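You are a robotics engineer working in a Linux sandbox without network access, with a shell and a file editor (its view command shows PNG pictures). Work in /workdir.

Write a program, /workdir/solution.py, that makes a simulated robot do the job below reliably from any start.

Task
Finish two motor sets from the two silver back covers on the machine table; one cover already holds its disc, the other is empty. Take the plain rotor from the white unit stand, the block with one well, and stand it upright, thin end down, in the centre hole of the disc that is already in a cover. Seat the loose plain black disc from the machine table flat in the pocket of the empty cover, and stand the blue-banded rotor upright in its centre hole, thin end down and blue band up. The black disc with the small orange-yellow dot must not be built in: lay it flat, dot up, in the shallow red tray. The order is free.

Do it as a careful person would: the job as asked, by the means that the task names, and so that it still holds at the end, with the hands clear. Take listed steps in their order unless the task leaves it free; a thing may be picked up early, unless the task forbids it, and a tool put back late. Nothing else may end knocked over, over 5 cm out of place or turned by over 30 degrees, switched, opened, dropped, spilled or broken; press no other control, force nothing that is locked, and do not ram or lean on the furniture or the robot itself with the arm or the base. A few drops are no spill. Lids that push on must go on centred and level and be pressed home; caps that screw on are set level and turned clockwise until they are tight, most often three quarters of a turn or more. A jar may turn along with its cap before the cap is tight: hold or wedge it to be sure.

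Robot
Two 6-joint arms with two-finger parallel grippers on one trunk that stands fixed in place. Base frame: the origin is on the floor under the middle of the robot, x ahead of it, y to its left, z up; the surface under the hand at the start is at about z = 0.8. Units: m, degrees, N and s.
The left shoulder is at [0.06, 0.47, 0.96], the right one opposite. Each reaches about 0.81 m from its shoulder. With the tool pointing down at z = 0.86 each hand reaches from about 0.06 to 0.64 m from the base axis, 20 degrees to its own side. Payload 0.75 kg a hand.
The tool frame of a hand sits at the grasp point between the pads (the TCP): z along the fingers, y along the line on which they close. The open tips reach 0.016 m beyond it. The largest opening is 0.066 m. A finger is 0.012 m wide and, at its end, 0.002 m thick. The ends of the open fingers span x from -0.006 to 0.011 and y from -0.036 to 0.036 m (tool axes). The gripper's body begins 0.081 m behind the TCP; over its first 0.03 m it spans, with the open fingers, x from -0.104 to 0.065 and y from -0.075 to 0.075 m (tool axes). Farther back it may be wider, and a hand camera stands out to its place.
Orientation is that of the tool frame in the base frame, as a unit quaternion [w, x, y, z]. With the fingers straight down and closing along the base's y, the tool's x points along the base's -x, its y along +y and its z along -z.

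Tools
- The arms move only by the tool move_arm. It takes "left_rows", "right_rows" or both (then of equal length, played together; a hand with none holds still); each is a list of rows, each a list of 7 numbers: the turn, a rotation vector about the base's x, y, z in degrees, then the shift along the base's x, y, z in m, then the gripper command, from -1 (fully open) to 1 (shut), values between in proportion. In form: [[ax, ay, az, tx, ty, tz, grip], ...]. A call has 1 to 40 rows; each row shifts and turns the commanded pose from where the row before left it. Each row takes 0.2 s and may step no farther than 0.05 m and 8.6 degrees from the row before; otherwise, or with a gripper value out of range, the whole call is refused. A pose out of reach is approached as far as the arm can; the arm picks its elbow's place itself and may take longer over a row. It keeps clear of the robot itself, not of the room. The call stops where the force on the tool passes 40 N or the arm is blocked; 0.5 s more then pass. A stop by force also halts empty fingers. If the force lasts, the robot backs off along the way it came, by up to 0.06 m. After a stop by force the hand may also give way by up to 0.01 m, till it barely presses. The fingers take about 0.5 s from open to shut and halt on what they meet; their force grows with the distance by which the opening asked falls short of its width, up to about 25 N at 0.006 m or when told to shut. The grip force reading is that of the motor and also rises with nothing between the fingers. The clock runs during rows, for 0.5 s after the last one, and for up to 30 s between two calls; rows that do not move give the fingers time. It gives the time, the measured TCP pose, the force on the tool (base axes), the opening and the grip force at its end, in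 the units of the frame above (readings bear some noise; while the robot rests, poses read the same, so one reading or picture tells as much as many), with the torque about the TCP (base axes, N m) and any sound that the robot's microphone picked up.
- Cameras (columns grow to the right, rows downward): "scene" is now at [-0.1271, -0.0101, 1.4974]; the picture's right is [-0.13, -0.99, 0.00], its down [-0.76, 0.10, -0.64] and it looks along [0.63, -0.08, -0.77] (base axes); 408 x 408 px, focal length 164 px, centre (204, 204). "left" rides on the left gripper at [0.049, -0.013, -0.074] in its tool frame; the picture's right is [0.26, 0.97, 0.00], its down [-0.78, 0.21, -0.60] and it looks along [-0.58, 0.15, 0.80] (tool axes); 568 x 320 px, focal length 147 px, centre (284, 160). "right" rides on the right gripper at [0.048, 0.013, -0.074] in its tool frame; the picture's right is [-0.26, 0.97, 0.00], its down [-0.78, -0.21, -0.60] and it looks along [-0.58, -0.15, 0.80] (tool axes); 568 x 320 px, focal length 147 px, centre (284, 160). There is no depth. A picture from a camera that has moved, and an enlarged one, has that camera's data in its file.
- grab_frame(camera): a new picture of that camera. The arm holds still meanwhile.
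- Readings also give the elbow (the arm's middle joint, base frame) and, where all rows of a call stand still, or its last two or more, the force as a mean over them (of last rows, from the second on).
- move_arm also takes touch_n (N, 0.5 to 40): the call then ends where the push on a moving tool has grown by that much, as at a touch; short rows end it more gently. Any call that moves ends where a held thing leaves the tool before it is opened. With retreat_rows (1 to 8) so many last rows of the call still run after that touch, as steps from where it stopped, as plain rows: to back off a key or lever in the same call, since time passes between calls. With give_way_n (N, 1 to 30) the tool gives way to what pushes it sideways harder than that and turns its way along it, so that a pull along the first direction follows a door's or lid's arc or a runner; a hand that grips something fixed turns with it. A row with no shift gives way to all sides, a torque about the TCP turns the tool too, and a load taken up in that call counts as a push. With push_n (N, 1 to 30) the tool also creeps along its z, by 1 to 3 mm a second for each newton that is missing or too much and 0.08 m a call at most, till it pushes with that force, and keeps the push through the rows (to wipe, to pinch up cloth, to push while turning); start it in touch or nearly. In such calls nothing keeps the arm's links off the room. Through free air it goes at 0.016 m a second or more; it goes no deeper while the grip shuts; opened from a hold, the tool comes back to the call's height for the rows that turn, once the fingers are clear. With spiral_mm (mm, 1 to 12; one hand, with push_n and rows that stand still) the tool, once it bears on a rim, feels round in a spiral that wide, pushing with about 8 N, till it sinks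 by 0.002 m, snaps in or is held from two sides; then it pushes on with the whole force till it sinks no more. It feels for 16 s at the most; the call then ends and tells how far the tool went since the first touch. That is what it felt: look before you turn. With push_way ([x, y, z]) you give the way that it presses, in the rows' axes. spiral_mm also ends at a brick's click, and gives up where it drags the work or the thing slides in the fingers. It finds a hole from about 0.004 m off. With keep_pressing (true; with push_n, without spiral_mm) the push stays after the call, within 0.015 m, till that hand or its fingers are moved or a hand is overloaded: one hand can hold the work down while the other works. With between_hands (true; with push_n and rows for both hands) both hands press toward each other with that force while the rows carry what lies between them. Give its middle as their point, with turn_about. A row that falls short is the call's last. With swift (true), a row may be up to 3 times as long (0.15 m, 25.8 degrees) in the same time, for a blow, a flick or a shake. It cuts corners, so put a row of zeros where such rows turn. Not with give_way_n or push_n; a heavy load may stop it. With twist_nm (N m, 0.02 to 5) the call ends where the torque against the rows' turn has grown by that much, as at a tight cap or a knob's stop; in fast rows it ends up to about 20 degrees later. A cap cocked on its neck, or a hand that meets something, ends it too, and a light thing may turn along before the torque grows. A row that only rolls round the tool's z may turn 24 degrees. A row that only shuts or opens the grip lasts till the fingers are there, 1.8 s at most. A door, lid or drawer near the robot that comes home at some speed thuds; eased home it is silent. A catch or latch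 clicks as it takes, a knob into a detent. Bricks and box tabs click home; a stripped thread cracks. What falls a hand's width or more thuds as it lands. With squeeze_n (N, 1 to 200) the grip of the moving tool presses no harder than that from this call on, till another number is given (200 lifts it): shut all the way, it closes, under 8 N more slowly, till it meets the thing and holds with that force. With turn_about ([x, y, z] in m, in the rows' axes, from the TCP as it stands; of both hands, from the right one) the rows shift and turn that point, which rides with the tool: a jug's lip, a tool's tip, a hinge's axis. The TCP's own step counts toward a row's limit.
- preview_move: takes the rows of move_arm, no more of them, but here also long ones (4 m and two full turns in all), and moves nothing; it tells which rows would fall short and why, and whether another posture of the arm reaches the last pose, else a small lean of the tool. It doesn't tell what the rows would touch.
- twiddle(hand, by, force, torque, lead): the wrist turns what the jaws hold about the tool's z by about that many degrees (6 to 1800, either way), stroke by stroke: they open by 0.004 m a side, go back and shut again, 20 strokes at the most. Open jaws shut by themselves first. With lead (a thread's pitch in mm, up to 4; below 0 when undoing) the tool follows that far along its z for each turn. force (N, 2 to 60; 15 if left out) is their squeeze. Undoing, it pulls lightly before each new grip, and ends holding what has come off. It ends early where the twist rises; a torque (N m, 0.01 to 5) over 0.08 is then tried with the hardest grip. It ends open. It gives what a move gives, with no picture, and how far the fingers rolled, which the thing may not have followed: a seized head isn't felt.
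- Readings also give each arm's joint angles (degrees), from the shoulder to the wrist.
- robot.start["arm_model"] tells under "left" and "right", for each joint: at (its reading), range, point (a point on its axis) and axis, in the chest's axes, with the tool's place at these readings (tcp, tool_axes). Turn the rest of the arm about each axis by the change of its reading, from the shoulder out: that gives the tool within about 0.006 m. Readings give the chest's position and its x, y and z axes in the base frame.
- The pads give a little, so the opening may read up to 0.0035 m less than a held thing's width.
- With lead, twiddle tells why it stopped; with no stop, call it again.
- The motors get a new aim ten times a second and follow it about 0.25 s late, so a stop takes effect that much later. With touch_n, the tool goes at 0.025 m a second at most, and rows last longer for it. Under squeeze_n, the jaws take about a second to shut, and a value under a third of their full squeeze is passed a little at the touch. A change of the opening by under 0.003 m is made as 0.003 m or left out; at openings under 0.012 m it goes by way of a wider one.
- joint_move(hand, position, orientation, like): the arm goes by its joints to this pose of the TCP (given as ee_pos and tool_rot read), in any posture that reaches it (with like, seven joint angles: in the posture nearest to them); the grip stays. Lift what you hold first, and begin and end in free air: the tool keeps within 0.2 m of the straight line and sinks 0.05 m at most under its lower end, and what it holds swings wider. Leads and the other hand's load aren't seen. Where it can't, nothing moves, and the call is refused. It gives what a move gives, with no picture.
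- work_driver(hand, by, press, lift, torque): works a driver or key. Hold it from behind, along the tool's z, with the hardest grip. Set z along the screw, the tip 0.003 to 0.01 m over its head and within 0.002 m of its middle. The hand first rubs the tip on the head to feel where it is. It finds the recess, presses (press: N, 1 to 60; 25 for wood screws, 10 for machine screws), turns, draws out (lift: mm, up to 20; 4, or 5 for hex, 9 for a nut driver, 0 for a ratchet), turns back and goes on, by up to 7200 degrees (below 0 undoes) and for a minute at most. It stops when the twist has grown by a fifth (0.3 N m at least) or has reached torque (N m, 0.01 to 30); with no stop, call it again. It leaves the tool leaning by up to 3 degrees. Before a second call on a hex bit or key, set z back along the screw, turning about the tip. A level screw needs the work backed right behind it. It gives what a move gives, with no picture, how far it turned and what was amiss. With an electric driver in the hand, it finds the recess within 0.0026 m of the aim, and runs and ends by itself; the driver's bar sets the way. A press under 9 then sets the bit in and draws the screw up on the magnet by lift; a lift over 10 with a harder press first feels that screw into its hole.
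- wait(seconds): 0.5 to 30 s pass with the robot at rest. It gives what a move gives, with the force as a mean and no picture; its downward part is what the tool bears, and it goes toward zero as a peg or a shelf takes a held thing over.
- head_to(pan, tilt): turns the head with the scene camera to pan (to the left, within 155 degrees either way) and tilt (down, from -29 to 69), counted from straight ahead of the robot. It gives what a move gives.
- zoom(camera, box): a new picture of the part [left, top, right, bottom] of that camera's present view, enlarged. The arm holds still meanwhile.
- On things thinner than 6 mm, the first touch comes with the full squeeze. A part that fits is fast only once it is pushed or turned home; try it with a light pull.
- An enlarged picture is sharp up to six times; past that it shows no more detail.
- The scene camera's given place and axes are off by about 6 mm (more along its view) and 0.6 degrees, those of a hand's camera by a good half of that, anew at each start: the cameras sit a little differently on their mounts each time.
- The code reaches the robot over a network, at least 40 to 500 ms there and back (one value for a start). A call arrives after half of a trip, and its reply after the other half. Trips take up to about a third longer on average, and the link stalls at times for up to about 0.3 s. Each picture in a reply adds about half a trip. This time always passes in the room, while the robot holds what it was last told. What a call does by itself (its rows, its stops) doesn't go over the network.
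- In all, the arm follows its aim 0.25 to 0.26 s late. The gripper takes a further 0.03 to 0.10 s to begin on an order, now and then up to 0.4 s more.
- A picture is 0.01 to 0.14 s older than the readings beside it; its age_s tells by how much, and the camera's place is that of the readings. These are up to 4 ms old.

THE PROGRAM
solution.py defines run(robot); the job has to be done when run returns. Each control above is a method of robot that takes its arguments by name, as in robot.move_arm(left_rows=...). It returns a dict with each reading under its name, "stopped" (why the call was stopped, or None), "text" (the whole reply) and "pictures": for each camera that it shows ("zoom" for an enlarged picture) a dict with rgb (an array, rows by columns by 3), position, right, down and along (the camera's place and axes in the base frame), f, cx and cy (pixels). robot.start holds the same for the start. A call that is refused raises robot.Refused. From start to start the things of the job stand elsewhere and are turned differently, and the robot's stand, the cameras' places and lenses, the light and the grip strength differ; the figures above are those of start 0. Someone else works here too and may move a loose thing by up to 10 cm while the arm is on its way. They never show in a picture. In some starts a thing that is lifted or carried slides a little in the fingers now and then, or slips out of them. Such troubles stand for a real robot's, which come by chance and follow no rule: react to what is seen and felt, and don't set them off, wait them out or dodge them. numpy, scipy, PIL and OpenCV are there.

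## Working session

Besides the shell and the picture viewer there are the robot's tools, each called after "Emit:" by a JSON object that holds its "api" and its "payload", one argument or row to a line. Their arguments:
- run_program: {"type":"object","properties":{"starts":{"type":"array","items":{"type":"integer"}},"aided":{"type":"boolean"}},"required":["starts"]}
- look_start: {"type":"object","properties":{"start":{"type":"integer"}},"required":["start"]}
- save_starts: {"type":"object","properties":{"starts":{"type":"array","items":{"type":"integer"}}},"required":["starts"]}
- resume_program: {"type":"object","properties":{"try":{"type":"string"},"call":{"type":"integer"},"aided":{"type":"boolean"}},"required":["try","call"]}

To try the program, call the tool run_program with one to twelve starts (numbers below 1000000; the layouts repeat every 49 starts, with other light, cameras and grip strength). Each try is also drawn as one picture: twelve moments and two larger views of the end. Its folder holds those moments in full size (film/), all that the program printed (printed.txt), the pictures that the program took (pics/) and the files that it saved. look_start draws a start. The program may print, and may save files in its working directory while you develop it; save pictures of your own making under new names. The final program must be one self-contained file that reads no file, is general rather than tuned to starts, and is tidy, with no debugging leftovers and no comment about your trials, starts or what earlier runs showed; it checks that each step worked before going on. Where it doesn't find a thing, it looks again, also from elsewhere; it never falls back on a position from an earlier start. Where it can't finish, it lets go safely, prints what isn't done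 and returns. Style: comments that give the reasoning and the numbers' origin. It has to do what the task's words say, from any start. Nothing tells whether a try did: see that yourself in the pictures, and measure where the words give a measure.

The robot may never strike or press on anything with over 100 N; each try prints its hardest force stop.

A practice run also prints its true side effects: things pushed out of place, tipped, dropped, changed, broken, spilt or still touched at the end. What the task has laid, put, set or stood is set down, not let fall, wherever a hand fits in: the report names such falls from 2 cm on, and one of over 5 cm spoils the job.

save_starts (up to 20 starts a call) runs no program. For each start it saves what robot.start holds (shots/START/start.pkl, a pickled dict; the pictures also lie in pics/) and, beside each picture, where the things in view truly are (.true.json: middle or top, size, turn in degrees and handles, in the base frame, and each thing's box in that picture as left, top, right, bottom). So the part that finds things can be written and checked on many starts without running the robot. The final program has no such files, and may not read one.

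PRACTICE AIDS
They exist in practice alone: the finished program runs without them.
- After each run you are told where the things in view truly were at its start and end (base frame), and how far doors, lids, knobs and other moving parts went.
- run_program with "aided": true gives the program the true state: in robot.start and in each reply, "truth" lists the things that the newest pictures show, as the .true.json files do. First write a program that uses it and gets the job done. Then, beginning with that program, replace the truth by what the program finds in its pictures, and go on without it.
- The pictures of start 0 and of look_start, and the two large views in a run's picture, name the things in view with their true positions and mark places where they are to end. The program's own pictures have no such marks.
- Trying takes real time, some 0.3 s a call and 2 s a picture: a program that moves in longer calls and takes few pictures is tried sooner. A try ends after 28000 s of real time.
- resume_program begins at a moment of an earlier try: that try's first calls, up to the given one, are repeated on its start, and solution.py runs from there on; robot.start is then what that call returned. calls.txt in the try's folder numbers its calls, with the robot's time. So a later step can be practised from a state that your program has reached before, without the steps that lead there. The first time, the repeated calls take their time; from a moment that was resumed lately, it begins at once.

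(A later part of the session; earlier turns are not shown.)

```bash
cd /workdir/dev && cat parts/30_shapes.py parts/40_belief.py
```

```text
# ---------------------------------------------------------------- shapes
# The parts' sizes were measured on enlarged pictures. An outline is a table with one row per
# edge point: place (3), tangent (3), direction in which the look grows (3), look (1).

def edge_rows(points, tangents, outward, look):
    rows = np.empty((len(points), 10))
    rows[:, :3], rows[:, 3:6], rows[:, 6:9], rows[:, 9] = points, tangents, outward, look
    return rows


def ring(radius, height, count, look, sign=1):
    outward = circle(count)
    tangents = outward[:, [1, 0, 2]] * [-1, 1, 0]
    return edge_rows(radius * outward + height * UP, tangents, sign * outward, look)


def segment(start, end, count, outward, look):
    points = start + (np.arange(count)[:, None] + 0.5) / count * (end - start)
    return edge_rows(points, unit(end - start), outward, look)


def prism_rim(corners, height, look):
    """Top rim of an upright prism, its corners given counterclockwise; a point every 7 mm."""
    corners = np.c_[corners, np.full(len(corners), height)]
    return np.vstack([segment(a, b, round(np.linalg.norm(b - a) / (7 * MM)), unit(np.cross(b - a, UP)), look)
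                      for a, b in zip(corners, np.roll(corners, -1, 0))])


def lifted(rows, height):
    return rows + height * np.eye(10)[2]


def facing(rim, eye):
    """Which rows of an upright wall's rim lie on the side toward the eye."""
    return ((eye - rim[:, :3])[:, :2] * rim[:, 6:8]).sum(1) > 0


def wall_outline(rim, depth, eye):
    """Outline of an upright body from its top rim: the near side shows the foot instead."""
    rim = rim.copy()
    rim[facing(rim, eye), 2] -= depth
    return rim


def rectangle(half_x, half_y):
    return np.array([[half_x, half_y], [-half_x, half_y], [-half_x, -half_y], [half_x, -half_y]])


def patch(radii, height):
    """Points on level rings, where a colour is looked for."""
    return np.vstack([radius * MM * circle(60) + height * UP for radius in radii])


def behind(cylinders, points, eye):
    """Which points are hidden from the eye by coaxial cylinders (bottom, top, radius)."""
    ray = eye - points + 1e-9
    a, b = (ray[:, :2] ** 2).sum(1), (ray[:, :2] * points[:, :2]).sum(1)
    hidden = np.zeros(len(points), bool)
    for bottom, top, radius in cylinders:
        slack = 0.2 * MM        # so that a body does not hide its own outline
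        square = b ** 2 - a * ((points[:, :2] ** 2).sum(1) - (radius - slack) ** 2)
        root = np.sqrt(np.maximum(square, 0))
        ends = (np.array([[bottom + slack], [top - slack]]) - points[:, 2]) / ray[:, 2]
        enter = np.maximum(np.maximum((-b - root) / a, ends.min(0)), 0)
        hidden |= (square > 0) & (enter < np.minimum(np.minimum((root - b) / a, ends.max(0)), 1))
    return hidden


def gap_from(*beyond):
    """Distance from a body, given how far points lie beyond its bounds; negative inside."""
    beyond = np.column_stack(beyond)
    return np.linalg.norm(np.maximum(beyond, 0), axis=1) + np.minimum(beyond.max(1), 0)


class Shape:
    """cylinders hide what is behind them; colour is found at the points of spots; misfit is the
    share by which a fitted outline may be off in size.

    A search tries the turns in yaws, up to the angle after which the shape repeats, and ends at
    a support of sure. It slides one outline over a whole cell of the table; the taller the shape,
    the smaller the cell has to be for top and foot to stay within 1 mm of their places.
    """

    cylinders, colour, spots, misfit = [], None, None, 0.003
    yaws, sure, cell = [0.0], 0.58, 0.12

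    @classmethod
    def bare(cls, rows, pose, screens=()):
        """The rows that a camera sees past the shape itself and past screens (pose, cylinders)."""
        eye = inverse(pose)[:3, 3]
        for into, cylinders in [(np.eye(4), cls.cylinders), *screens]:
            rows = rows[~behind(cylinders, apply(into, rows[:, :3]), apply(into, eye))]
        return rows

    @classmethod
    def edges(cls, pose, screens=()):
        return cls.bare(cls.outline(inverse(pose)[:3, 3]), pose, screens)

    @classmethod
    def has_colour(cls, view, pose, screens=()):
        return not cls.colour or view.share(cls.colour, apply(pose, cls.bare(cls.spots, pose, screens))) > 0.4

    @classmethod
    def gap(cls, points):
        radii, z = np.hypot(points[:, 0], points[:, 1]), points[:, 2]
        return np.min([gap_from(radii - radius, np.maximum(bottom - z, z - top))
                       for bottom, top, radius in cls.cylinders], 0)

    @classmethod
    def surface(cls):
        """Points that stand for the shape when it is carried."""
        return np.vstack([radius * circle(12) + z * UP for *ends, radius in cls.cylinders for z in ends])


class Disc(Shape):
    """Black disc with a bright hub. Its origin is the middle of its top face."""

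    RADIUS, THICKNESS, HUB, MASS = 29.5 * MM, 9 * MM, 9 * MM, 0.15
    cylinders = [(-THICKNESS, 0, RADIUS)]
    colour, spots, sure = "black", patch(range(12, 28, 2), 0), 0.8
    rim, hub = ring(RADIUS, 0, 64, BRIGHTER), ring(HUB, 0, 40, BRIGHTER, -1)
    resting, underside = frame((0, 0, TABLE_Z + THICKNESS)), frame(-THICKNESS * UP, rot([np.pi, 0, 0]))

    @classmethod
    def outline(cls, eye):
        return np.vstack([wall_outline(cls.rim, cls.THICKNESS, eye), cls.hub])

    @classmethod
    def has_dot(cls, view, pose):
        return view.share("yellow", apply(pose, cls.spots)) > 0.006     # it is a fiftieth of the face


class SeatedDisc(Disc):
    """In a pocket's shade the black rim does not show; the hub does."""

    @classmethod
    def outline(cls, eye):
        return cls.hub


class Cover(Shape):
    """Square cover with cut corners, a round boss and a pocket. Origin: the middle of its foot."""

    HALF, CORNER, PLATE, TOP = 40 * MM, 26.1 * MM, 20 * MM, 24 * MM
    FLOOR, POCKET, MOUTH = 13 * MM, 31.5 * MM, 32.7 * MM
    yaws, cell, resting = np.arange(0, 90, 10) * DEG, 0.06, frame((0, 0, TABLE_Z))
    rim = prism_rim([(HALF, CORNER), (CORNER, HALF), (-CORNER, HALF), (-HALF, CORNER), (-HALF, -CORNER),
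                     (-CORNER, -HALF), (CORNER, -HALF), (HALF, -CORNER)], PLATE, ANY_EDGE)
    mouth = ring(MOUTH, TOP, 32, ANY_EDGE)
    seat = frame((0, 0, FLOOR + Disc.THICKNESS))

    @classmethod
    def outline(cls, eye):
        return np.vstack([wall_outline(cls.rim, cls.PLATE, eye), cls.mouth])

    @classmethod
    def gap(cls, points):
        across = np.abs(points[:, :2])
        corner = (across.sum(1) - cls.HALF - cls.CORNER) / np.sqrt(2)
        return gap_from(np.maximum(across.max(1) - cls.HALF, corner), points[:, 2] - cls.TOP)


class FullCover(Cover):
    """With a disc in it, whose hub shows even where glare hides the cover's edges."""

    colour, spots = Disc.colour, apply(Cover.seat, Disc.spots)

    @classmethod
    def outline(cls, eye):
        return np.vstack([super().outline(eye), lifted(Disc.hub, cls.seat[2, 3])])


class EmptyCover(Cover):
    """The bearing on the pocket's floor is matt: hole, light ring, dark seal, light ring."""

    bearing = np.vstack([ring(radius * MM, Cover.FLOOR, 24, BRIGHTER, sign)
                         for radius, sign in ((6.8, 1), (9.2, -1), (11.9, 1))])

    @classmethod
    def outline(cls, eye):
        points = cls.bearing[:, :3]
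        at_mouth = points + (eye - points) * (cls.TOP - cls.FLOOR) / (eye[2] - cls.FLOOR)
        return np.vstack([super().outline(eye), cls.bearing[np.hypot(*at_mouth[:, :2].T) < cls.POCKET]])


class Rotor(Shape):
    """Stepped steel shaft. Origin: the middle of its thick body; z points from the thin end."""

    FOOT, RADIUS, MASS = -67 * MM, 20 * MM, 0.65
    cylinders = (np.array([(0, 24, 6), (24, 30, 8.5), (30, 36, 12), (36, 98, 20), (98, 104, 11),
                           (104, 160, 9.5)]) * MM + [FOOT, FOOT, 0])
    yaws, resting = np.arange(0, 360, 5) * DEG, frame((0, 0, TABLE_Z + RADIUS), rot([0, np.pi / 2, 0]))
    foot, on_foot = frame(FOOT * UP), frame(-FOOT * UP)     # the foot in the rotor's frame, and the reverse
    misfit = 0.03       # as the light falls, the end plates show one edge or the other
    # The chamfered foot, two steps, the body's ends and the chamfered top; the seams in the body.
    rims, seams = (np.vstack([ring(radius * MM, (height - 67) * MM, count, ANY_EDGE) for height, radius, count in rings])
                   for rings in ([(0, 5, 16), (24, 8.5, 12), (30, 12, 12), (36, 20, 24), (98, 20, 24), (160, 8.5, 12)],
                                 [(38.2, 20, 20), (67, 20, 24), (95.8, 20, 20)]))
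    flank = np.vstack([segment(np.array([radius, 0, bottom + MM]), np.array([radius, 0, top - MM]), count, UP, 0)
                       for (bottom, top, radius), count in zip(cylinders, (12, 2, 2, 18, 1, 12))])

    @classmethod
    def outline(cls, eye):
        radii, heights = cls.flank[:, :1], cls.flank[:, 2:3]
        grazing = np.arccos(np.minimum(radii / np.hypot(eye[0], eye[1]), 1))
        rows = [cls.rims, cls.seams] if np.linalg.norm(eye) < 0.25 else [cls.rims]      # too fine from afar
        for angles in (bearing(eye) - grazing, bearing(eye) + grazing):     # where the sight grazes it
            outward = np.c_[np.cos(angles), np.sin(angles), 0 * angles]
            rows.append(edge_rows(radii * outward + heights * UP, UP, outward, ANY_EDGE))
        return np.vstack(rows)

    @classmethod
    def heights_for(cls, width):
        """Heights on the axis, about 12 mm apart, at which the rotor is nearest to this width."""
        misses = np.abs(2 * cls.cylinders[:, 2] - width)
        return [height for bottom, top, _ in cls.cylinders[misses < misses.min() + 3.5 * MM]
                for height in np.arange(bottom + 4 * MM, top, 12 * MM)]


class BlueRotor(Rotor):
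    BAND = Rotor.FOOT + 108 * MM, Rotor.FOOT + 118.5 * MM
    colour, spots = "blue", patch([9.6], np.mean(BAND) + MM)
    band = np.vstack([ring(9.6 * MM, height, 24, BLUER) for height in BAND])
    band[:, 6:9] = np.repeat([UP, -UP], 24, 0)

    @classmethod
    def outline(cls, eye):
        return np.vstack([super().outline(eye), cls.band])


class Stand(Shape):
    """White block with the well in its middle. Origin: the middle of its foot."""

    HALF, TOP = 55 * MM, 68 * MM
    cylinders = [(0, TOP, HALF)]
    colour, spots = "bright", patch([35, 45], TOP)
    yaws, cell, resting = np.arange(0, 90, 6) * DEG, 0.04, frame((0, 0, TABLE_Z))
    rim = prism_rim(rectangle(HALF, HALF), TOP, ANY_EDGE)
    seat = frame((0, 0, TOP + 31 * MM))     # the rotor's body, 62 mm long, rests on the top

    @classmethod
    def outline(cls, eye):
        return np.vstack([wall_outline(cls.rim, cls.TOP, eye), cls.rim[facing(cls.rim, eye)]])

    @classmethod
    def gap(cls, points):
        return gap_from(np.abs(points[:, :2]) - cls.HALF, points[:, 2] - cls.TOP)


class FullStand(Stand):
    """With the rotor in it. Bare, it looks much like a machine's base, and glare hides its edges."""

    RISE = Stand.seat[2, 3]
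    cylinders = np.vstack([Stand.cylinders, Rotor.cylinders + [RISE, RISE, 0]])

    @classmethod
    def outline(cls, eye):
        return np.vstack([super().outline(eye), lifted(Rotor.outline(eye - cls.RISE * UP), cls.RISE)])


class Tray(Shape):
    """Shallow red tray. Origin: the middle of its foot."""

    HALF, TOP, FLOOR, WALL = np.array([78, 73]) * MM, 30 * MM, 4 * MM, 4 * MM
    colour, spots = "red", patch([20, 40, 60], 10 * MM)
    yaws, cell, resting = np.arange(0, 180, 10) * DEG, 0.06, frame((0, 0, TABLE_Z))
    rim = prism_rim(rectangle(*HALF), TOP, REDDER)
    rim = rim[(np.abs(rim[:, :2]) < HALF - 10 * MM).any(1)]     # the corners are round

    @classmethod
    def outline(cls, eye):
        return wall_outline(cls.rim, cls.TOP, eye) * ([1] * 6 + [-1] * 3 + [1])

    @classmethod
    def holds(cls, pose):
        """Whether a disc at this pose is in the tray. Beside it, it would be far farther out."""
        return (np.abs(pose[:2, 3]) < cls.HALF - Disc.RADIUS / 2).all() and pose[2, 3] < cls.TOP

    @classmethod
    def gap(cls, points):
        """From the wall, taken 10 mm thicker outward so that no finger seems to fit through it."""
        beyond = gap_from(np.abs(points[:, :2]) - cls.HALF)
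        return gap_from(np.maximum(beyond - 10 * MM, -beyond - cls.WALL), points[:, 2] - cls.TOP)


class Gripper:
    """The hand in its tool frame; a finger's y counts outward from its pad."""

    TIP, TIP_X = 15.5 * MM, (-4 * MM, 6.4 * MM)
    POINT = frame((np.mean(TIP_X), 0, TIP))     # the end of the shut fingers
    PAD = 3 * MM * UP                           # where a rotor's axis passes between them
    # The three straight edges of a fingertip that the hand's camera sees, and their outsides.
    EDGES = np.array([[(6.44, 2.09, 15), (10.34, 10.77, -5), (1, 0, 0)],
                      [(5, 0, 15.42), (-2.5, 0, 15.5), (0, -0.5, 1)],
                      [(-3.96, 0.11, 14), (-11.4, 2.14, -6), (-1, -0.5, 0)]]) * MM
    TAPER = np.array([[(-4, 0, 15.5), (-4, 2, 15.5), (6.4, 2, 15.5), (6.4, 0, 15.5)],
                      [(-27, 4, -55), (-27, 30, -55), (20, 31, -55), (20, 4, -55)]]) * MM
    # With its bow and its slide, this is what a finger hides from the camera.
    HULL = np.vstack([*TAPER, np.array([(20, 41, -41), (22, 50, -66), (-27, 0, -80)]) * MM])
    # Spheres of 12 mm that fill the body, the bracket behind it and the camera.
    BODY = np.array([(*point, 12) for point in itertools.chain(
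        itertools.product((-23, 0, 23), range(-63, 64, 21), (-87, -105, -122)),
        itertools.product((-92, -70, -48), (-18, 0, 18), (-97, -122)),
        itertools.product((40, 54), (-15, 0, 15), (-78, -95)))]) * MM

    @staticmethod
    def on_both(points, opening):
        return [(points + [0, opening / 2, 0]) * [1, side, 1] for side in (1, -1)]

    @classmethod
    def outline(cls, opening):
        return np.vstack([segment(*(line + [0, opening / 2, 0]) * [1, side, 1], 10, outward * [1, side, 1], BRIGHTER)
                          for side in (1, -1) for line, outward in zip(cls.EDGES[:, :2], cls.EDGES[:, 2])])

    @classmethod
    def fingers(cls, opening):
        """Points along the fingers' edges."""
        shares = np.array([0, 0.06, 0.12, 0.2, 0.3, 0.4, 0.55, 0.7, 0.85, 1])[:, None, None]
        corners = cls.TAPER[0] + shares * (cls.TAPER[1] - cls.TAPER[0])
        points = np.concatenate([corners, (corners + np.roll(corners, 1, 1)) / 2]).reshape(-1, 3)
        return np.vstack(cls.on_both(points, opening))


# ---------------------------------------------------------------- what is known, and how well

class Belief:
    """A Kalman filter over named blocks of small corrections."""

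    def __init__(self):
        self.mean, self.cov, self.blocks = np.zeros(0), np.zeros((0, 0)), {}

    def reset(self, key, sigma):
        """Make a block zero, with this spread and no tie to the others."""
        if key not in self.blocks:
            self.blocks[key] = np.arange(len(sigma)) + len(self.mean)
            self.mean, self.cov = np.pad(self.mean, (0, len(sigma))), np.pad(self.cov, (0, len(sigma)))
        self.fade(key, 0, sigma)

    def fade(self, key, keep, sigma):
        """Keep this share of a block; the rest becomes unknown again, with spread sigma."""
        index = self.blocks[key]
        self.mean[index] *= keep
        self.cov[index] *= keep
        self.cov[:, index] *= keep
        self.loosen(key, np.sqrt(1 - keep ** 2) * np.asarray(sigma))

    def loosen(self, key, sigma):
        index = self.blocks[key]
        self.cov[index, index] += np.square(sigma)

    def __getitem__(self, key):
        return self.mean[self.blocks[key]]

    def linearise(self, pose_of, keys):
        """A pose that depends on these blocks, and the Jacobian of its twist."""
        pose, jacobian = pose_of(), np.zeros((6, len(self.mean)))
        for i in np.concatenate([self.blocks[key] for key in keys]):
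            self.mean[i] += 1e-5
            jacobian[:, i] = twist_between(pose, pose_of()) / 1e-5
            self.mean[i] -= 1e-5
        return pose, jacobian

    def update(self, pose_of, keys, fit):
        """Take in a fitted outline. Iterated, because the arms' errors reach several degrees."""
        before = self.mean.copy()
        for _ in range(3):
            pose, jacobian = self.linearise(pose_of, keys)
            rows = fit.rows @ jacobian
            news = fit.values - fit.rows @ twist_between(fit.pose, pose) + rows @ (self.mean - before)
            gain = np.linalg.solve(rows @ self.cov @ rows.T + np.eye(len(rows)), rows @ self.cov).T
            self.mean = before + gain @ news
        keep = np.eye(len(self.mean)) - gain @ rows
        self.cov = keep @ self.cov @ keep.T + gain @ gain.T


class Fit:
    """An outline laid on a picture's edges, starting from a pose in the camera's frame.

    outline_at(pose) gives the rows that show; prior and spread are the expected pose and the
    covariance of its twist. Afterwards rows @ twist = values is what the edges say, in units
    of their own uncertainty, and support is the share of the outline that lies on an edge.
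    """

    EDGE_NOISE = 0.8    # px; more than the grain gives, as neighbouring errors go together
    FIRM = 0.5          # a support that chance hardly gives

    def __init__(self, view, outline_at, pose, prior, spread, misfit):
        self.support, self.count, self.pose = 0.0, 0, pose
        weight = np.linalg.inv(spread + 1e-12 * np.eye(6))
        for reach in (5, 3.5, 2.5, 2, 2):
            points, pixels, normals, looks = in_picture(view, outline_at(self.pose), self.pose)
            if len(points) < 12:
                return
            offset, found = view.find_edges(pixels, normals, looks, reach)
            rates = np.einsum("nk,nkj->nj", normals, view.pixel_rates(points, self.pose[:3, 3]))
            away, step = twist_between(prior, self.pose), np.zeros(6)
            for _ in range(4):      # Cauchy weights leave out edges that belong to other things
                trust = found / (1 + ((offset - rates @ step) / (0.3 * reach)) ** 2)
                weighted = rates.T * trust / self.EDGE_NOISE ** 2
                step = np.linalg.solve(weighted @ rates + weight, weighted @ offset - weight @ away)
            self.pose, offset = nudged(self.pose, step), offset - rates @ step
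        on_edge = found & (np.abs(offset) < 1.0 + 0.15 * MM * view.f / self.pose[2, 3])
        self.support, self.count = on_edge.mean(), int(on_edge.sum())
        self.even_support = np.mean(on_edge * evened(normals))
        away = twist_between(prior, self.pose)
        self.surprise = np.sqrt(away @ weight @ away)
        # Errors that all points share: the model's own (more if it may have caught on reflections),
        # its misfit (which reads as distance, or as a lean toward the eye), the picture's centre
        # and the blur's bias (0.25 px each).
        sight, own = self.pose[:3, 3], spreads(0.1, 0.3) if self.support > self.FIRM else spreads(2, 2)
        shared = np.c_[rates * own, misfit * rates[:, :3] @ sight,
                       misfit * rates[:, 3:] @ np.cross(unit(sight), self.pose[:3, 2]),
                       0.25 * normals, np.full(len(normals), 0.25)]
        noise = np.diag(self.EDGE_NOISE ** 2 / np.maximum(trust, 1e-6)) + shared @ shared.T
        white = np.linalg.solve(np.linalg.cholesky(noise), np.c_[rates, offset])
        basis, self.rows = np.linalg.qr(white[:, :6])
        self.values = basis.T @ white[:, 6]


def evened(normals):
    """Weights by which a long outline's ends count as much as its sides. Straight clutter
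    often fits the sides, but not the ends."""
    rarity = np.einsum("ni,ij,nj->n", normals, np.linalg.inv(normals.T @ normals + np.eye(2)), normals)
    return rarity / rarity.mean()


def in_picture(view, rows, pose):
    """Camera points, pixels, pixel normals and looks of those rows that the picture shows."""
    points = apply(pose, rows[:, :3])
    pixels = view.project(points)
    along, outward = (view.project(points + 1e-4 * rows[:, k:k + 3] @ pose[:3, :3].T) - pixels
                      for k in (3, 6))
    normals = unit(along[:, ::-1] * [1, -1] + 1e-12)
    normals *= np.where((normals * outward).sum(1) < 0, -1, 1)[:, None]
    shown = view.shows(pixels) & (points[:, 2] > 0.02)
    return points[shown], pixels[shown], normals[shown], rows[shown, 9].astype(int)


def search(view, outline_at, pose, spread, tries=80):
    """Where the outline lies best, as (score, pose) with the best first.

    All shifts in the picture that the spread allows are scored; what the spread leaves open
    besides (distance, tilt) is drawn at random, as often as it changes the outline's shape.
    """
    points = in_picture(view, outline_at(pose), pose)[0]
    if len(points) < 12:
        return []
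    rates = view.pixel_rates(points, pose[:3, 3])
    mean_rate = rates.mean(0)
    shift_cov = mean_rate @ spread @ mean_rate.T + np.eye(2)
    by_shift = spread @ mean_rate.T @ np.linalg.inv(shift_cov)
    rest = spread - by_shift @ mean_rate @ spread
    values, vectors = np.linalg.eigh(rest)
    root = vectors * np.sqrt(np.maximum(values, 0))
    change = np.sqrt(((rates @ root) ** 2).sum() / len(points))     # px
    blur = 2.0 if view.f / pose[2, 3] > 2000 else 1.2               # finer than 0.5 mm a pixel?
    reach = min(3.5 * np.sqrt(np.linalg.eigvalsh(shift_cov)[1]) + 2, 160)
    draws = np.random.default_rng(0).normal(size=(int(np.clip(4 * change ** 2, 1, tries)), 6))
    draws[0] = 0
    found = []
    for draw in draws:
        guess = nudged(pose, root @ draw)
        _, pixels, normals, looks = in_picture(view, outline_at(guess), guess)
        if len(pixels) < 0.6 * len(points):
            continue
        scores, shifts = view.score_shifts(pixels, normals, looks, reach, blur, round(blur))
        scores -= 0.004 * ((shifts @ np.linalg.inv(shift_cov)) * shifts).sum(-1)    # prefer the near
        best = np.unravel_index(scores.argmax(), scores.shape)
        found.append((scores[best], nudged(guess, by_shift @ shifts[best])))
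    return sorted(found, key=lambda entry: -entry[0])


def best_fit(view, outline_at, pose, spread, misfit=Shape.misfit):
    """The best supported fit among the search's best guesses, or None."""
    fits = [Fit(view, outline_at, guess, pose, spread, misfit)
            for _, guess in search(view, outline_at, pose, spread)[:6]]
    fits = [fit for fit in fits if fit.count >= 12]
    return max(fits, key=lambda fit: fit.support - 0.004 * fit.surprise ** 2, default=None)
```

```bash
cd /workdir/dev && cat parts/50_arm.py
```

```text
# ---------------------------------------------------------------- one arm

class Arm:
    """Where the tool truly is, and how to bring it somewhere in spite of the joints' friction.

    The joints read wrong by a fixed angle each (zero), the tool lies a little off even then
    (wander), and the camera sits a little off its place (mount). All three are in the belief.
    """

    # Friction holds a joint until the command leads it by this much, either way. The
    # shoulder's grows with its torque.
    PLAY = np.array([0.14, 0.45, 0.42, 0.18, 0.24, 0.2]) * DEG
    PLAY_PER_NM = np.array([0, 0.12, 0, 0.1, 0, 0]) * DEG
    # How far a joint sinks under a load's torque, and under the arm's own, which is mostly balanced.
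    GIVE_PER_NM = np.array([0, 0.38, 0.2, 0.8, 0.5, 0.5]) * DEG
    OWN_GIVE_PER_NM = np.array([0, 0.19, 0.06, 0.8, 0.45, 0]) * DEG
    # A rotor is near the payload. Above about 11.3 N m (as Chain.torques counts them) the
    # shoulder still holds and sinks, but no longer rises.
    SHOULDER_LIMIT = 10.7
    # Below this reading of the elbow, the friction of shoulder and elbow (4 and 2 N m) reads as
    # over 40 N if they pull opposite ways. So an idle one leans the other's way, by this much of
    # its play; the elbow's play is no more than the doubt in its aim.
    STRAIGHT, LEAN = 46 * DEG, np.array([0.6, 2.0])
    # A joint that is moved at all sticks again about this far from where it should.
    SCATTER = np.array([0.06, 0.11, 0.12, 0.2, 0.2, 0.18]) * DEG
    # Spreads, from the errors that the task states: 2 to 6 degrees at the tool, most of it
    # in the roll of the forearm; 3 mm (more along its view) and 0.3 degrees at the camera.
    ZERO = np.array([1.5, 1.0, 1.2, 3.5, 1.5, 1.5]) * DEG
    WANDER, MOUNT = spreads(1.2, 0.5), spreads((3, 3, 5), 0.3)

    def __init__(self, robot, belief, side):
        self.robot, self.belief, self.side = robot, belief, side
        self.chain = Chain(robot.start, side)
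        self.keys = [(side, "zero"), (side, "wander"), (side, "mount")]
        for key, sigma in zip(self.keys, (self.ZERO, self.WANDER, self.MOUNT)):
            belief.reset(key, sigma)
        self.read_pose = self.reading(robot.start)
        self.mount = inverse(self.read_pose) @ View(robot.start["pictures"][side]).read_pose
        self.friction, self.limit = np.ones(6), self.SHOULDER_LIMIT
        self.grip, self.held, self.held_width = -1.0, None, 0.0
        self.borne = 1.0        # the share of the held thing's weight that the arm takes
        self.note(robot.start)
        self.take_over()

    def take_over(self):
        """At the start and after a stop the command counts from the measured pose, though the arm
        has already sunk: by about 0.7 of its sag, as friction bears the rest."""
        sag = twist_between(self.read_pose, self.chain.pose(self.aim(self.joints)))
        self.command, self.bias = self.read_pose, -0.7 * self.as_bias(sag)

    def as_bias(self, twist):
        """The bias of the command is a shift, and a turn in the tool's own axes."""
        return np.r_[twist[:3], twist[3:] @ self.read_pose[:3, :3]]

    def reading(self, reply):
        w, x, y, z = reply[self.side + "_tool_rot"]
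        return frame(reply[self.side + "_ee_pos"], Rotation.from_quat([x, y, z, w]).as_matrix())

    def note(self, reply):
        self.rounded = np.radians(reply[self.side + "_joint angles"])[Chain.JOINTS]
        self.opening = reply[self.side + "_gripper_width"]
        self.note_pose(self.reading(reply))

    def note_pose(self, pose):
        travel = np.linalg.norm(twist_between(self.read_pose, pose) * [1, 1, 1, 0.2, 0.2, 0.2])
        self.belief.fade(self.keys[1], np.exp(-travel / 0.25), self.WANDER)
        # The joints are reported to 0.1 degrees, which is a millimetre at the tool; the pose,
        # good to 0.1 mm and 0.07 degrees, supplies the finer part.
        rough, jacobian = self.chain.jacobian(self.rounded)
        spread = np.diag(spreads(0.1, 0.07) ** 2) / (0.03 * DEG) ** 2
        finer = jacobian.T @ np.linalg.solve(jacobian @ jacobian.T + spread, twist_between(rough, pose))
        self.joints, self.read_pose = self.rounded + finer, pose

    def tool_at(self, joints):
        return nudged(self.chain.pose(joints + self.belief[self.keys[0]]), self.belief[self.keys[1]])

    @property
    def tool(self):
        return self.tool_at(self.joints)

    @property
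    def camera_in_tool(self):
        return corrected(self.mount, self.belief[self.keys[2]])

    def in_range(self, joints, leeway=0.0):
        low, high = self.chain.roomy.T
        return ((joints > low - leeway) & (joints < high + leeway)).all()

    def joints_for(self, goal, leeway=0.0):
        """The readings at which the tool truly is at the goal, or None if there are none."""
        joints = self.chain.solve(nudged(goal, -self.belief[self.keys[1]]))
        if joints is None:
            return None
        joints = joints - self.belief[self.keys[0]]
        return joints if self.in_range(joints, leeway) else None

    def torques(self, joints, thing=None):
        thing = thing or self.held
        return self.chain.torques(joints, self.borne * thing.shape.MASS if thing else 0.0)

    def overload(self, joints, thing=None):
        """By how much the shoulder is too weak to rise here with a thing (or with what it holds)."""
        return sum(self.torques(joints, thing))[1] - self.limit

    def can_go(self, joints, onward):
        return onward[1] >= joints[1] or self.overload(joints) < 0

    def aim(self, joints, way=0.0):
        """The command that holds the joints at these readings, or draws them along a way."""
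        own, load = self.torques(joints)
        sag = self.OWN_GIVE_PER_NM * own + self.GIVE_PER_NM * load
        return joints - sag + way * self.friction * (self.PLAY + self.PLAY_PER_NM * np.abs(own + load))

    def send(self, aims):
        """Command these joint angles, a row each."""
        rows = []
        for aim in aims:
            goal = shifted(self.chain.pose(aim), self.bias[:3]) @ frame(axes=rot(self.bias[3:]))
            step = twist_between(self.command, goal)
            parts = int(max(np.linalg.norm(step[:3]) / 0.048, np.linalg.norm(step[3:]) / (8.3 * DEG))) + 1
            rows += [[*(step[3:] / parts / DEG).tolist(), *(step[:3] / parts).tolist(), self.grip]] * parts
            self.command = goal
        for first in range(0, len(rows), 40):
            reply = self.robot.move_arm(**{self.side + "_rows": rows[first:first + 40]})
            self.note(reply)
            if reply["stopped"]:
                self.take_over()
                raise Trouble(f"the {self.side} arm stopped: {reply['stopped']}")

    def staggered(self, path):
        """Where shoulder and straight elbow would turn opposite ways, the one that raises the hand goes first."""
        steps, result = np.diff(path, axis=0), [path[0]]
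        opposed = (steps[:, 1] * steps[:, 2] < 0) & (np.minimum(path[:-1, 2], path[1:, 2]) < self.STRAIGHT)
        raising = opposed * np.where(steps[:, 1] < 0, 1, 2)
        for joint, rows in itertools.groupby(range(len(steps)), raising.__getitem__):
            stretch, first = path[1:][list(rows)], np.arange(6) == joint
            if joint:
                stretch = np.vstack([np.where(first, stretch, result[-1]), np.where(first, stretch[-1], stretch)])
            result += list(stretch)
        return np.array(result)

    def follow(self, path, free=True):
        """Go through these joint readings; free means that the hand touches nothing.

        Each joint's command leads it by its play and its sag. At the end the lead is taken
        back, or the joint would creep on. What is still missing then corrects the lead.
        """
        path = np.vstack([self.joints, path])
        path = self.staggered(path) if free else path
        ways = np.tanh(np.diff(path, axis=0) / (0.01 * DEG))
        aims, last = [], None
        for before, joints, lead in zip(path, path[1:], ways.copy()):
            is_straight = free and min(before[2], joints[2]) < self.STRAIGHT
            if is_straight:
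                lead[1:3] += self.LEAN * (1 - np.abs(lead[1:3])) * lead[2:0:-1]
            if last is None:    # take up the play first
                aims.append(self.aim(before, 0.8 * lead))
            elif is_straight and np.abs(lead - last)[1:3].max() > 1:    # slowly, as the shoulder trails
                aims += [self.aim(before, between) for between in np.linspace(last, lead, 5)]
            aims.append(self.aim(joints, lead))
            last = lead
        self.send([*aims, aims[-1], self.aim(path[-1])])
        short = (path[-1] - self.joints) * np.abs(ways[-1])
        if short[1] < -1.5 * DEG and self.overload(self.joints) > -1.5:     # it stalls sooner than thought
            self.limit += min(0, self.overload(self.joints) - 0.4)
        elif free:
            if np.abs(path[-1] - path[0]).max() < 2 * DEG:  # the sag is unchanged, so doubt the friction too
                play = np.abs(aims[-1] - self.aim(path[-1])) + 0.1 * DEG
                self.friction = np.clip(self.friction + 0.25 * ways[-1] * short / play, 0.7, 1.4)
                short = 0.6 * short
            self.bias = self.bias + self.as_bias(self.chain.jacobian(self.joints)[1] @ (0.7 * short))
            self.bias = np.clip(self.bias, -spreads((25, 25, 45), 6), spreads(25, 6))

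    def miss(self, joints, part, goal):
        """What a part (a frame in the tool) lacks of a goal, as a twist, and its Jacobian.

        Discs and rotors are round, so a turn about the part's z does not count as a miss.
        """
        tool, jacobian = self.tool_at(joints), self.chain.jacobian(joints + self.belief[self.keys[0]])[1]
        pose = tool @ part
        jacobian[:3] += np.cross(jacobian[3:].T, pose[:3, 3] - tool[:3, 3]).T
        return np.r_[goal[:3, 3] - pose[:3, 3], np.cross(pose[:3, 2], goal[:3, 2])], jacobian

    def step_by(self, chosen, error, jacobian, tolerance):
        """The step of some joints that best removes an error, and what it is expected to leave."""
        error, rates = error / tolerance, jacobian * chosen / tolerance[:, None]
        step = np.linalg.solve(rates.T @ rates + np.eye(6) / (3 * DEG) ** 2, rates.T @ error)
        return step, ((error - rates @ step) ** 2).sum() + ((rates * self.SCATTER) ** 2).sum()

    def line(self, part, goal, step=10 * MM, tolerance=spreads(0.1, (0.1, 0.1, 3)), free=True):
        """Bring a part straight to a goal. Where the shoulder cannot rise, the hand swings
        round the part's axis, which lets the elbow do the lifting."""
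        start = self.tool @ part
        twist = self.miss(self.joints, part, goal)[0]
        count = int(max(np.linalg.norm(twist[:3]) / step, np.linalg.norm(twist[3:]) / (3 * DEG))) + 1
        path = [self.joints]
        for k in range(count):
            waypoint = nudged(start, twist * (k + 1) / count)
            for chosen in (1, 1, 1, 1, 1, 1), (1, 0, 1, 1, 1, 1):
                joints = path[-1]
                for _ in range(3):
                    joints = joints + self.step_by(chosen, *self.miss(joints, part, waypoint), tolerance)[0]
                if self.can_go(path[-1], joints):
                    break
            if not self.in_range(joints, 10 * DEG):
                raise Trouble(f"the {self.side} arm does not reach")
            path.append(joints)
        self.follow(path[1:], free)

    def shift(self, shift, **options):
        part = upright_at(self.tool)
        self.line(part, shifted(self.tool @ part, shift), **options)

    def drag(self, shift):
        """Slide the held thing over the table, which bears most of its weight."""
        self.borne = 0.3
        try:
            self.shift(shift, step=5 * MM, free=False)
        finally:
            self.borne = 1.0

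    def edge_toward(self, part, goal, tolerance):
        """A small move, by those joints whose help is worth more than their scatter."""
        miss = self.miss(self.joints, part, goal)
        options = [self.step_by(chosen, *miss, tolerance) for chosen in itertools.product((0, 1), repeat=6)][1:]
        ends = (self.joints + step for step, _ in sorted(options, key=lambda option: option[1]))
        self.follow([next(end for end in ends if self.can_go(self.joints, end))])

    def settle(self, part, goal, tolerance, tries=6):
        """Correct until a part is within the tolerance of its goal; whether it is."""
        for count in range(tries + 1):
            error = self.miss(self.joints, part, goal)[0] / tolerance
            if max(np.hypot(*error[:2]), np.abs(error[2:]).max()) < 1:
                return True
            if count < tries:
                self.edge_toward(part, goal, tolerance)
        return False

    def arc(self, part):
        """How a part moves for each unit that the shoulder alone raises it."""
        rates = self.miss(self.joints, part, self.tool)[1][:3, 1]
        return rates / rates[2]

    def dip(self, part, goal):
        """Lower a part to a goal's height by the shoulder alone, on its known arc.

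        Two joints never break free together, and the part would stray by 2 mm on the way.
        """
        error, jacobian = self.miss(self.joints, part, goal)
        self.follow([self.joints + np.eye(6)[1] * max(error[2] / jacobian[2, 1], 0.1 * DEG)], free=False)

    def set_jaws(self, opening):
        """Open to a width, or shut with 0. The command is linear from 66 mm to nothing."""
        self.grip = float(np.clip(1 - opening / (33 * MM), -1, 1))
        self.send([self.aim(self.joints)] * 4)
```

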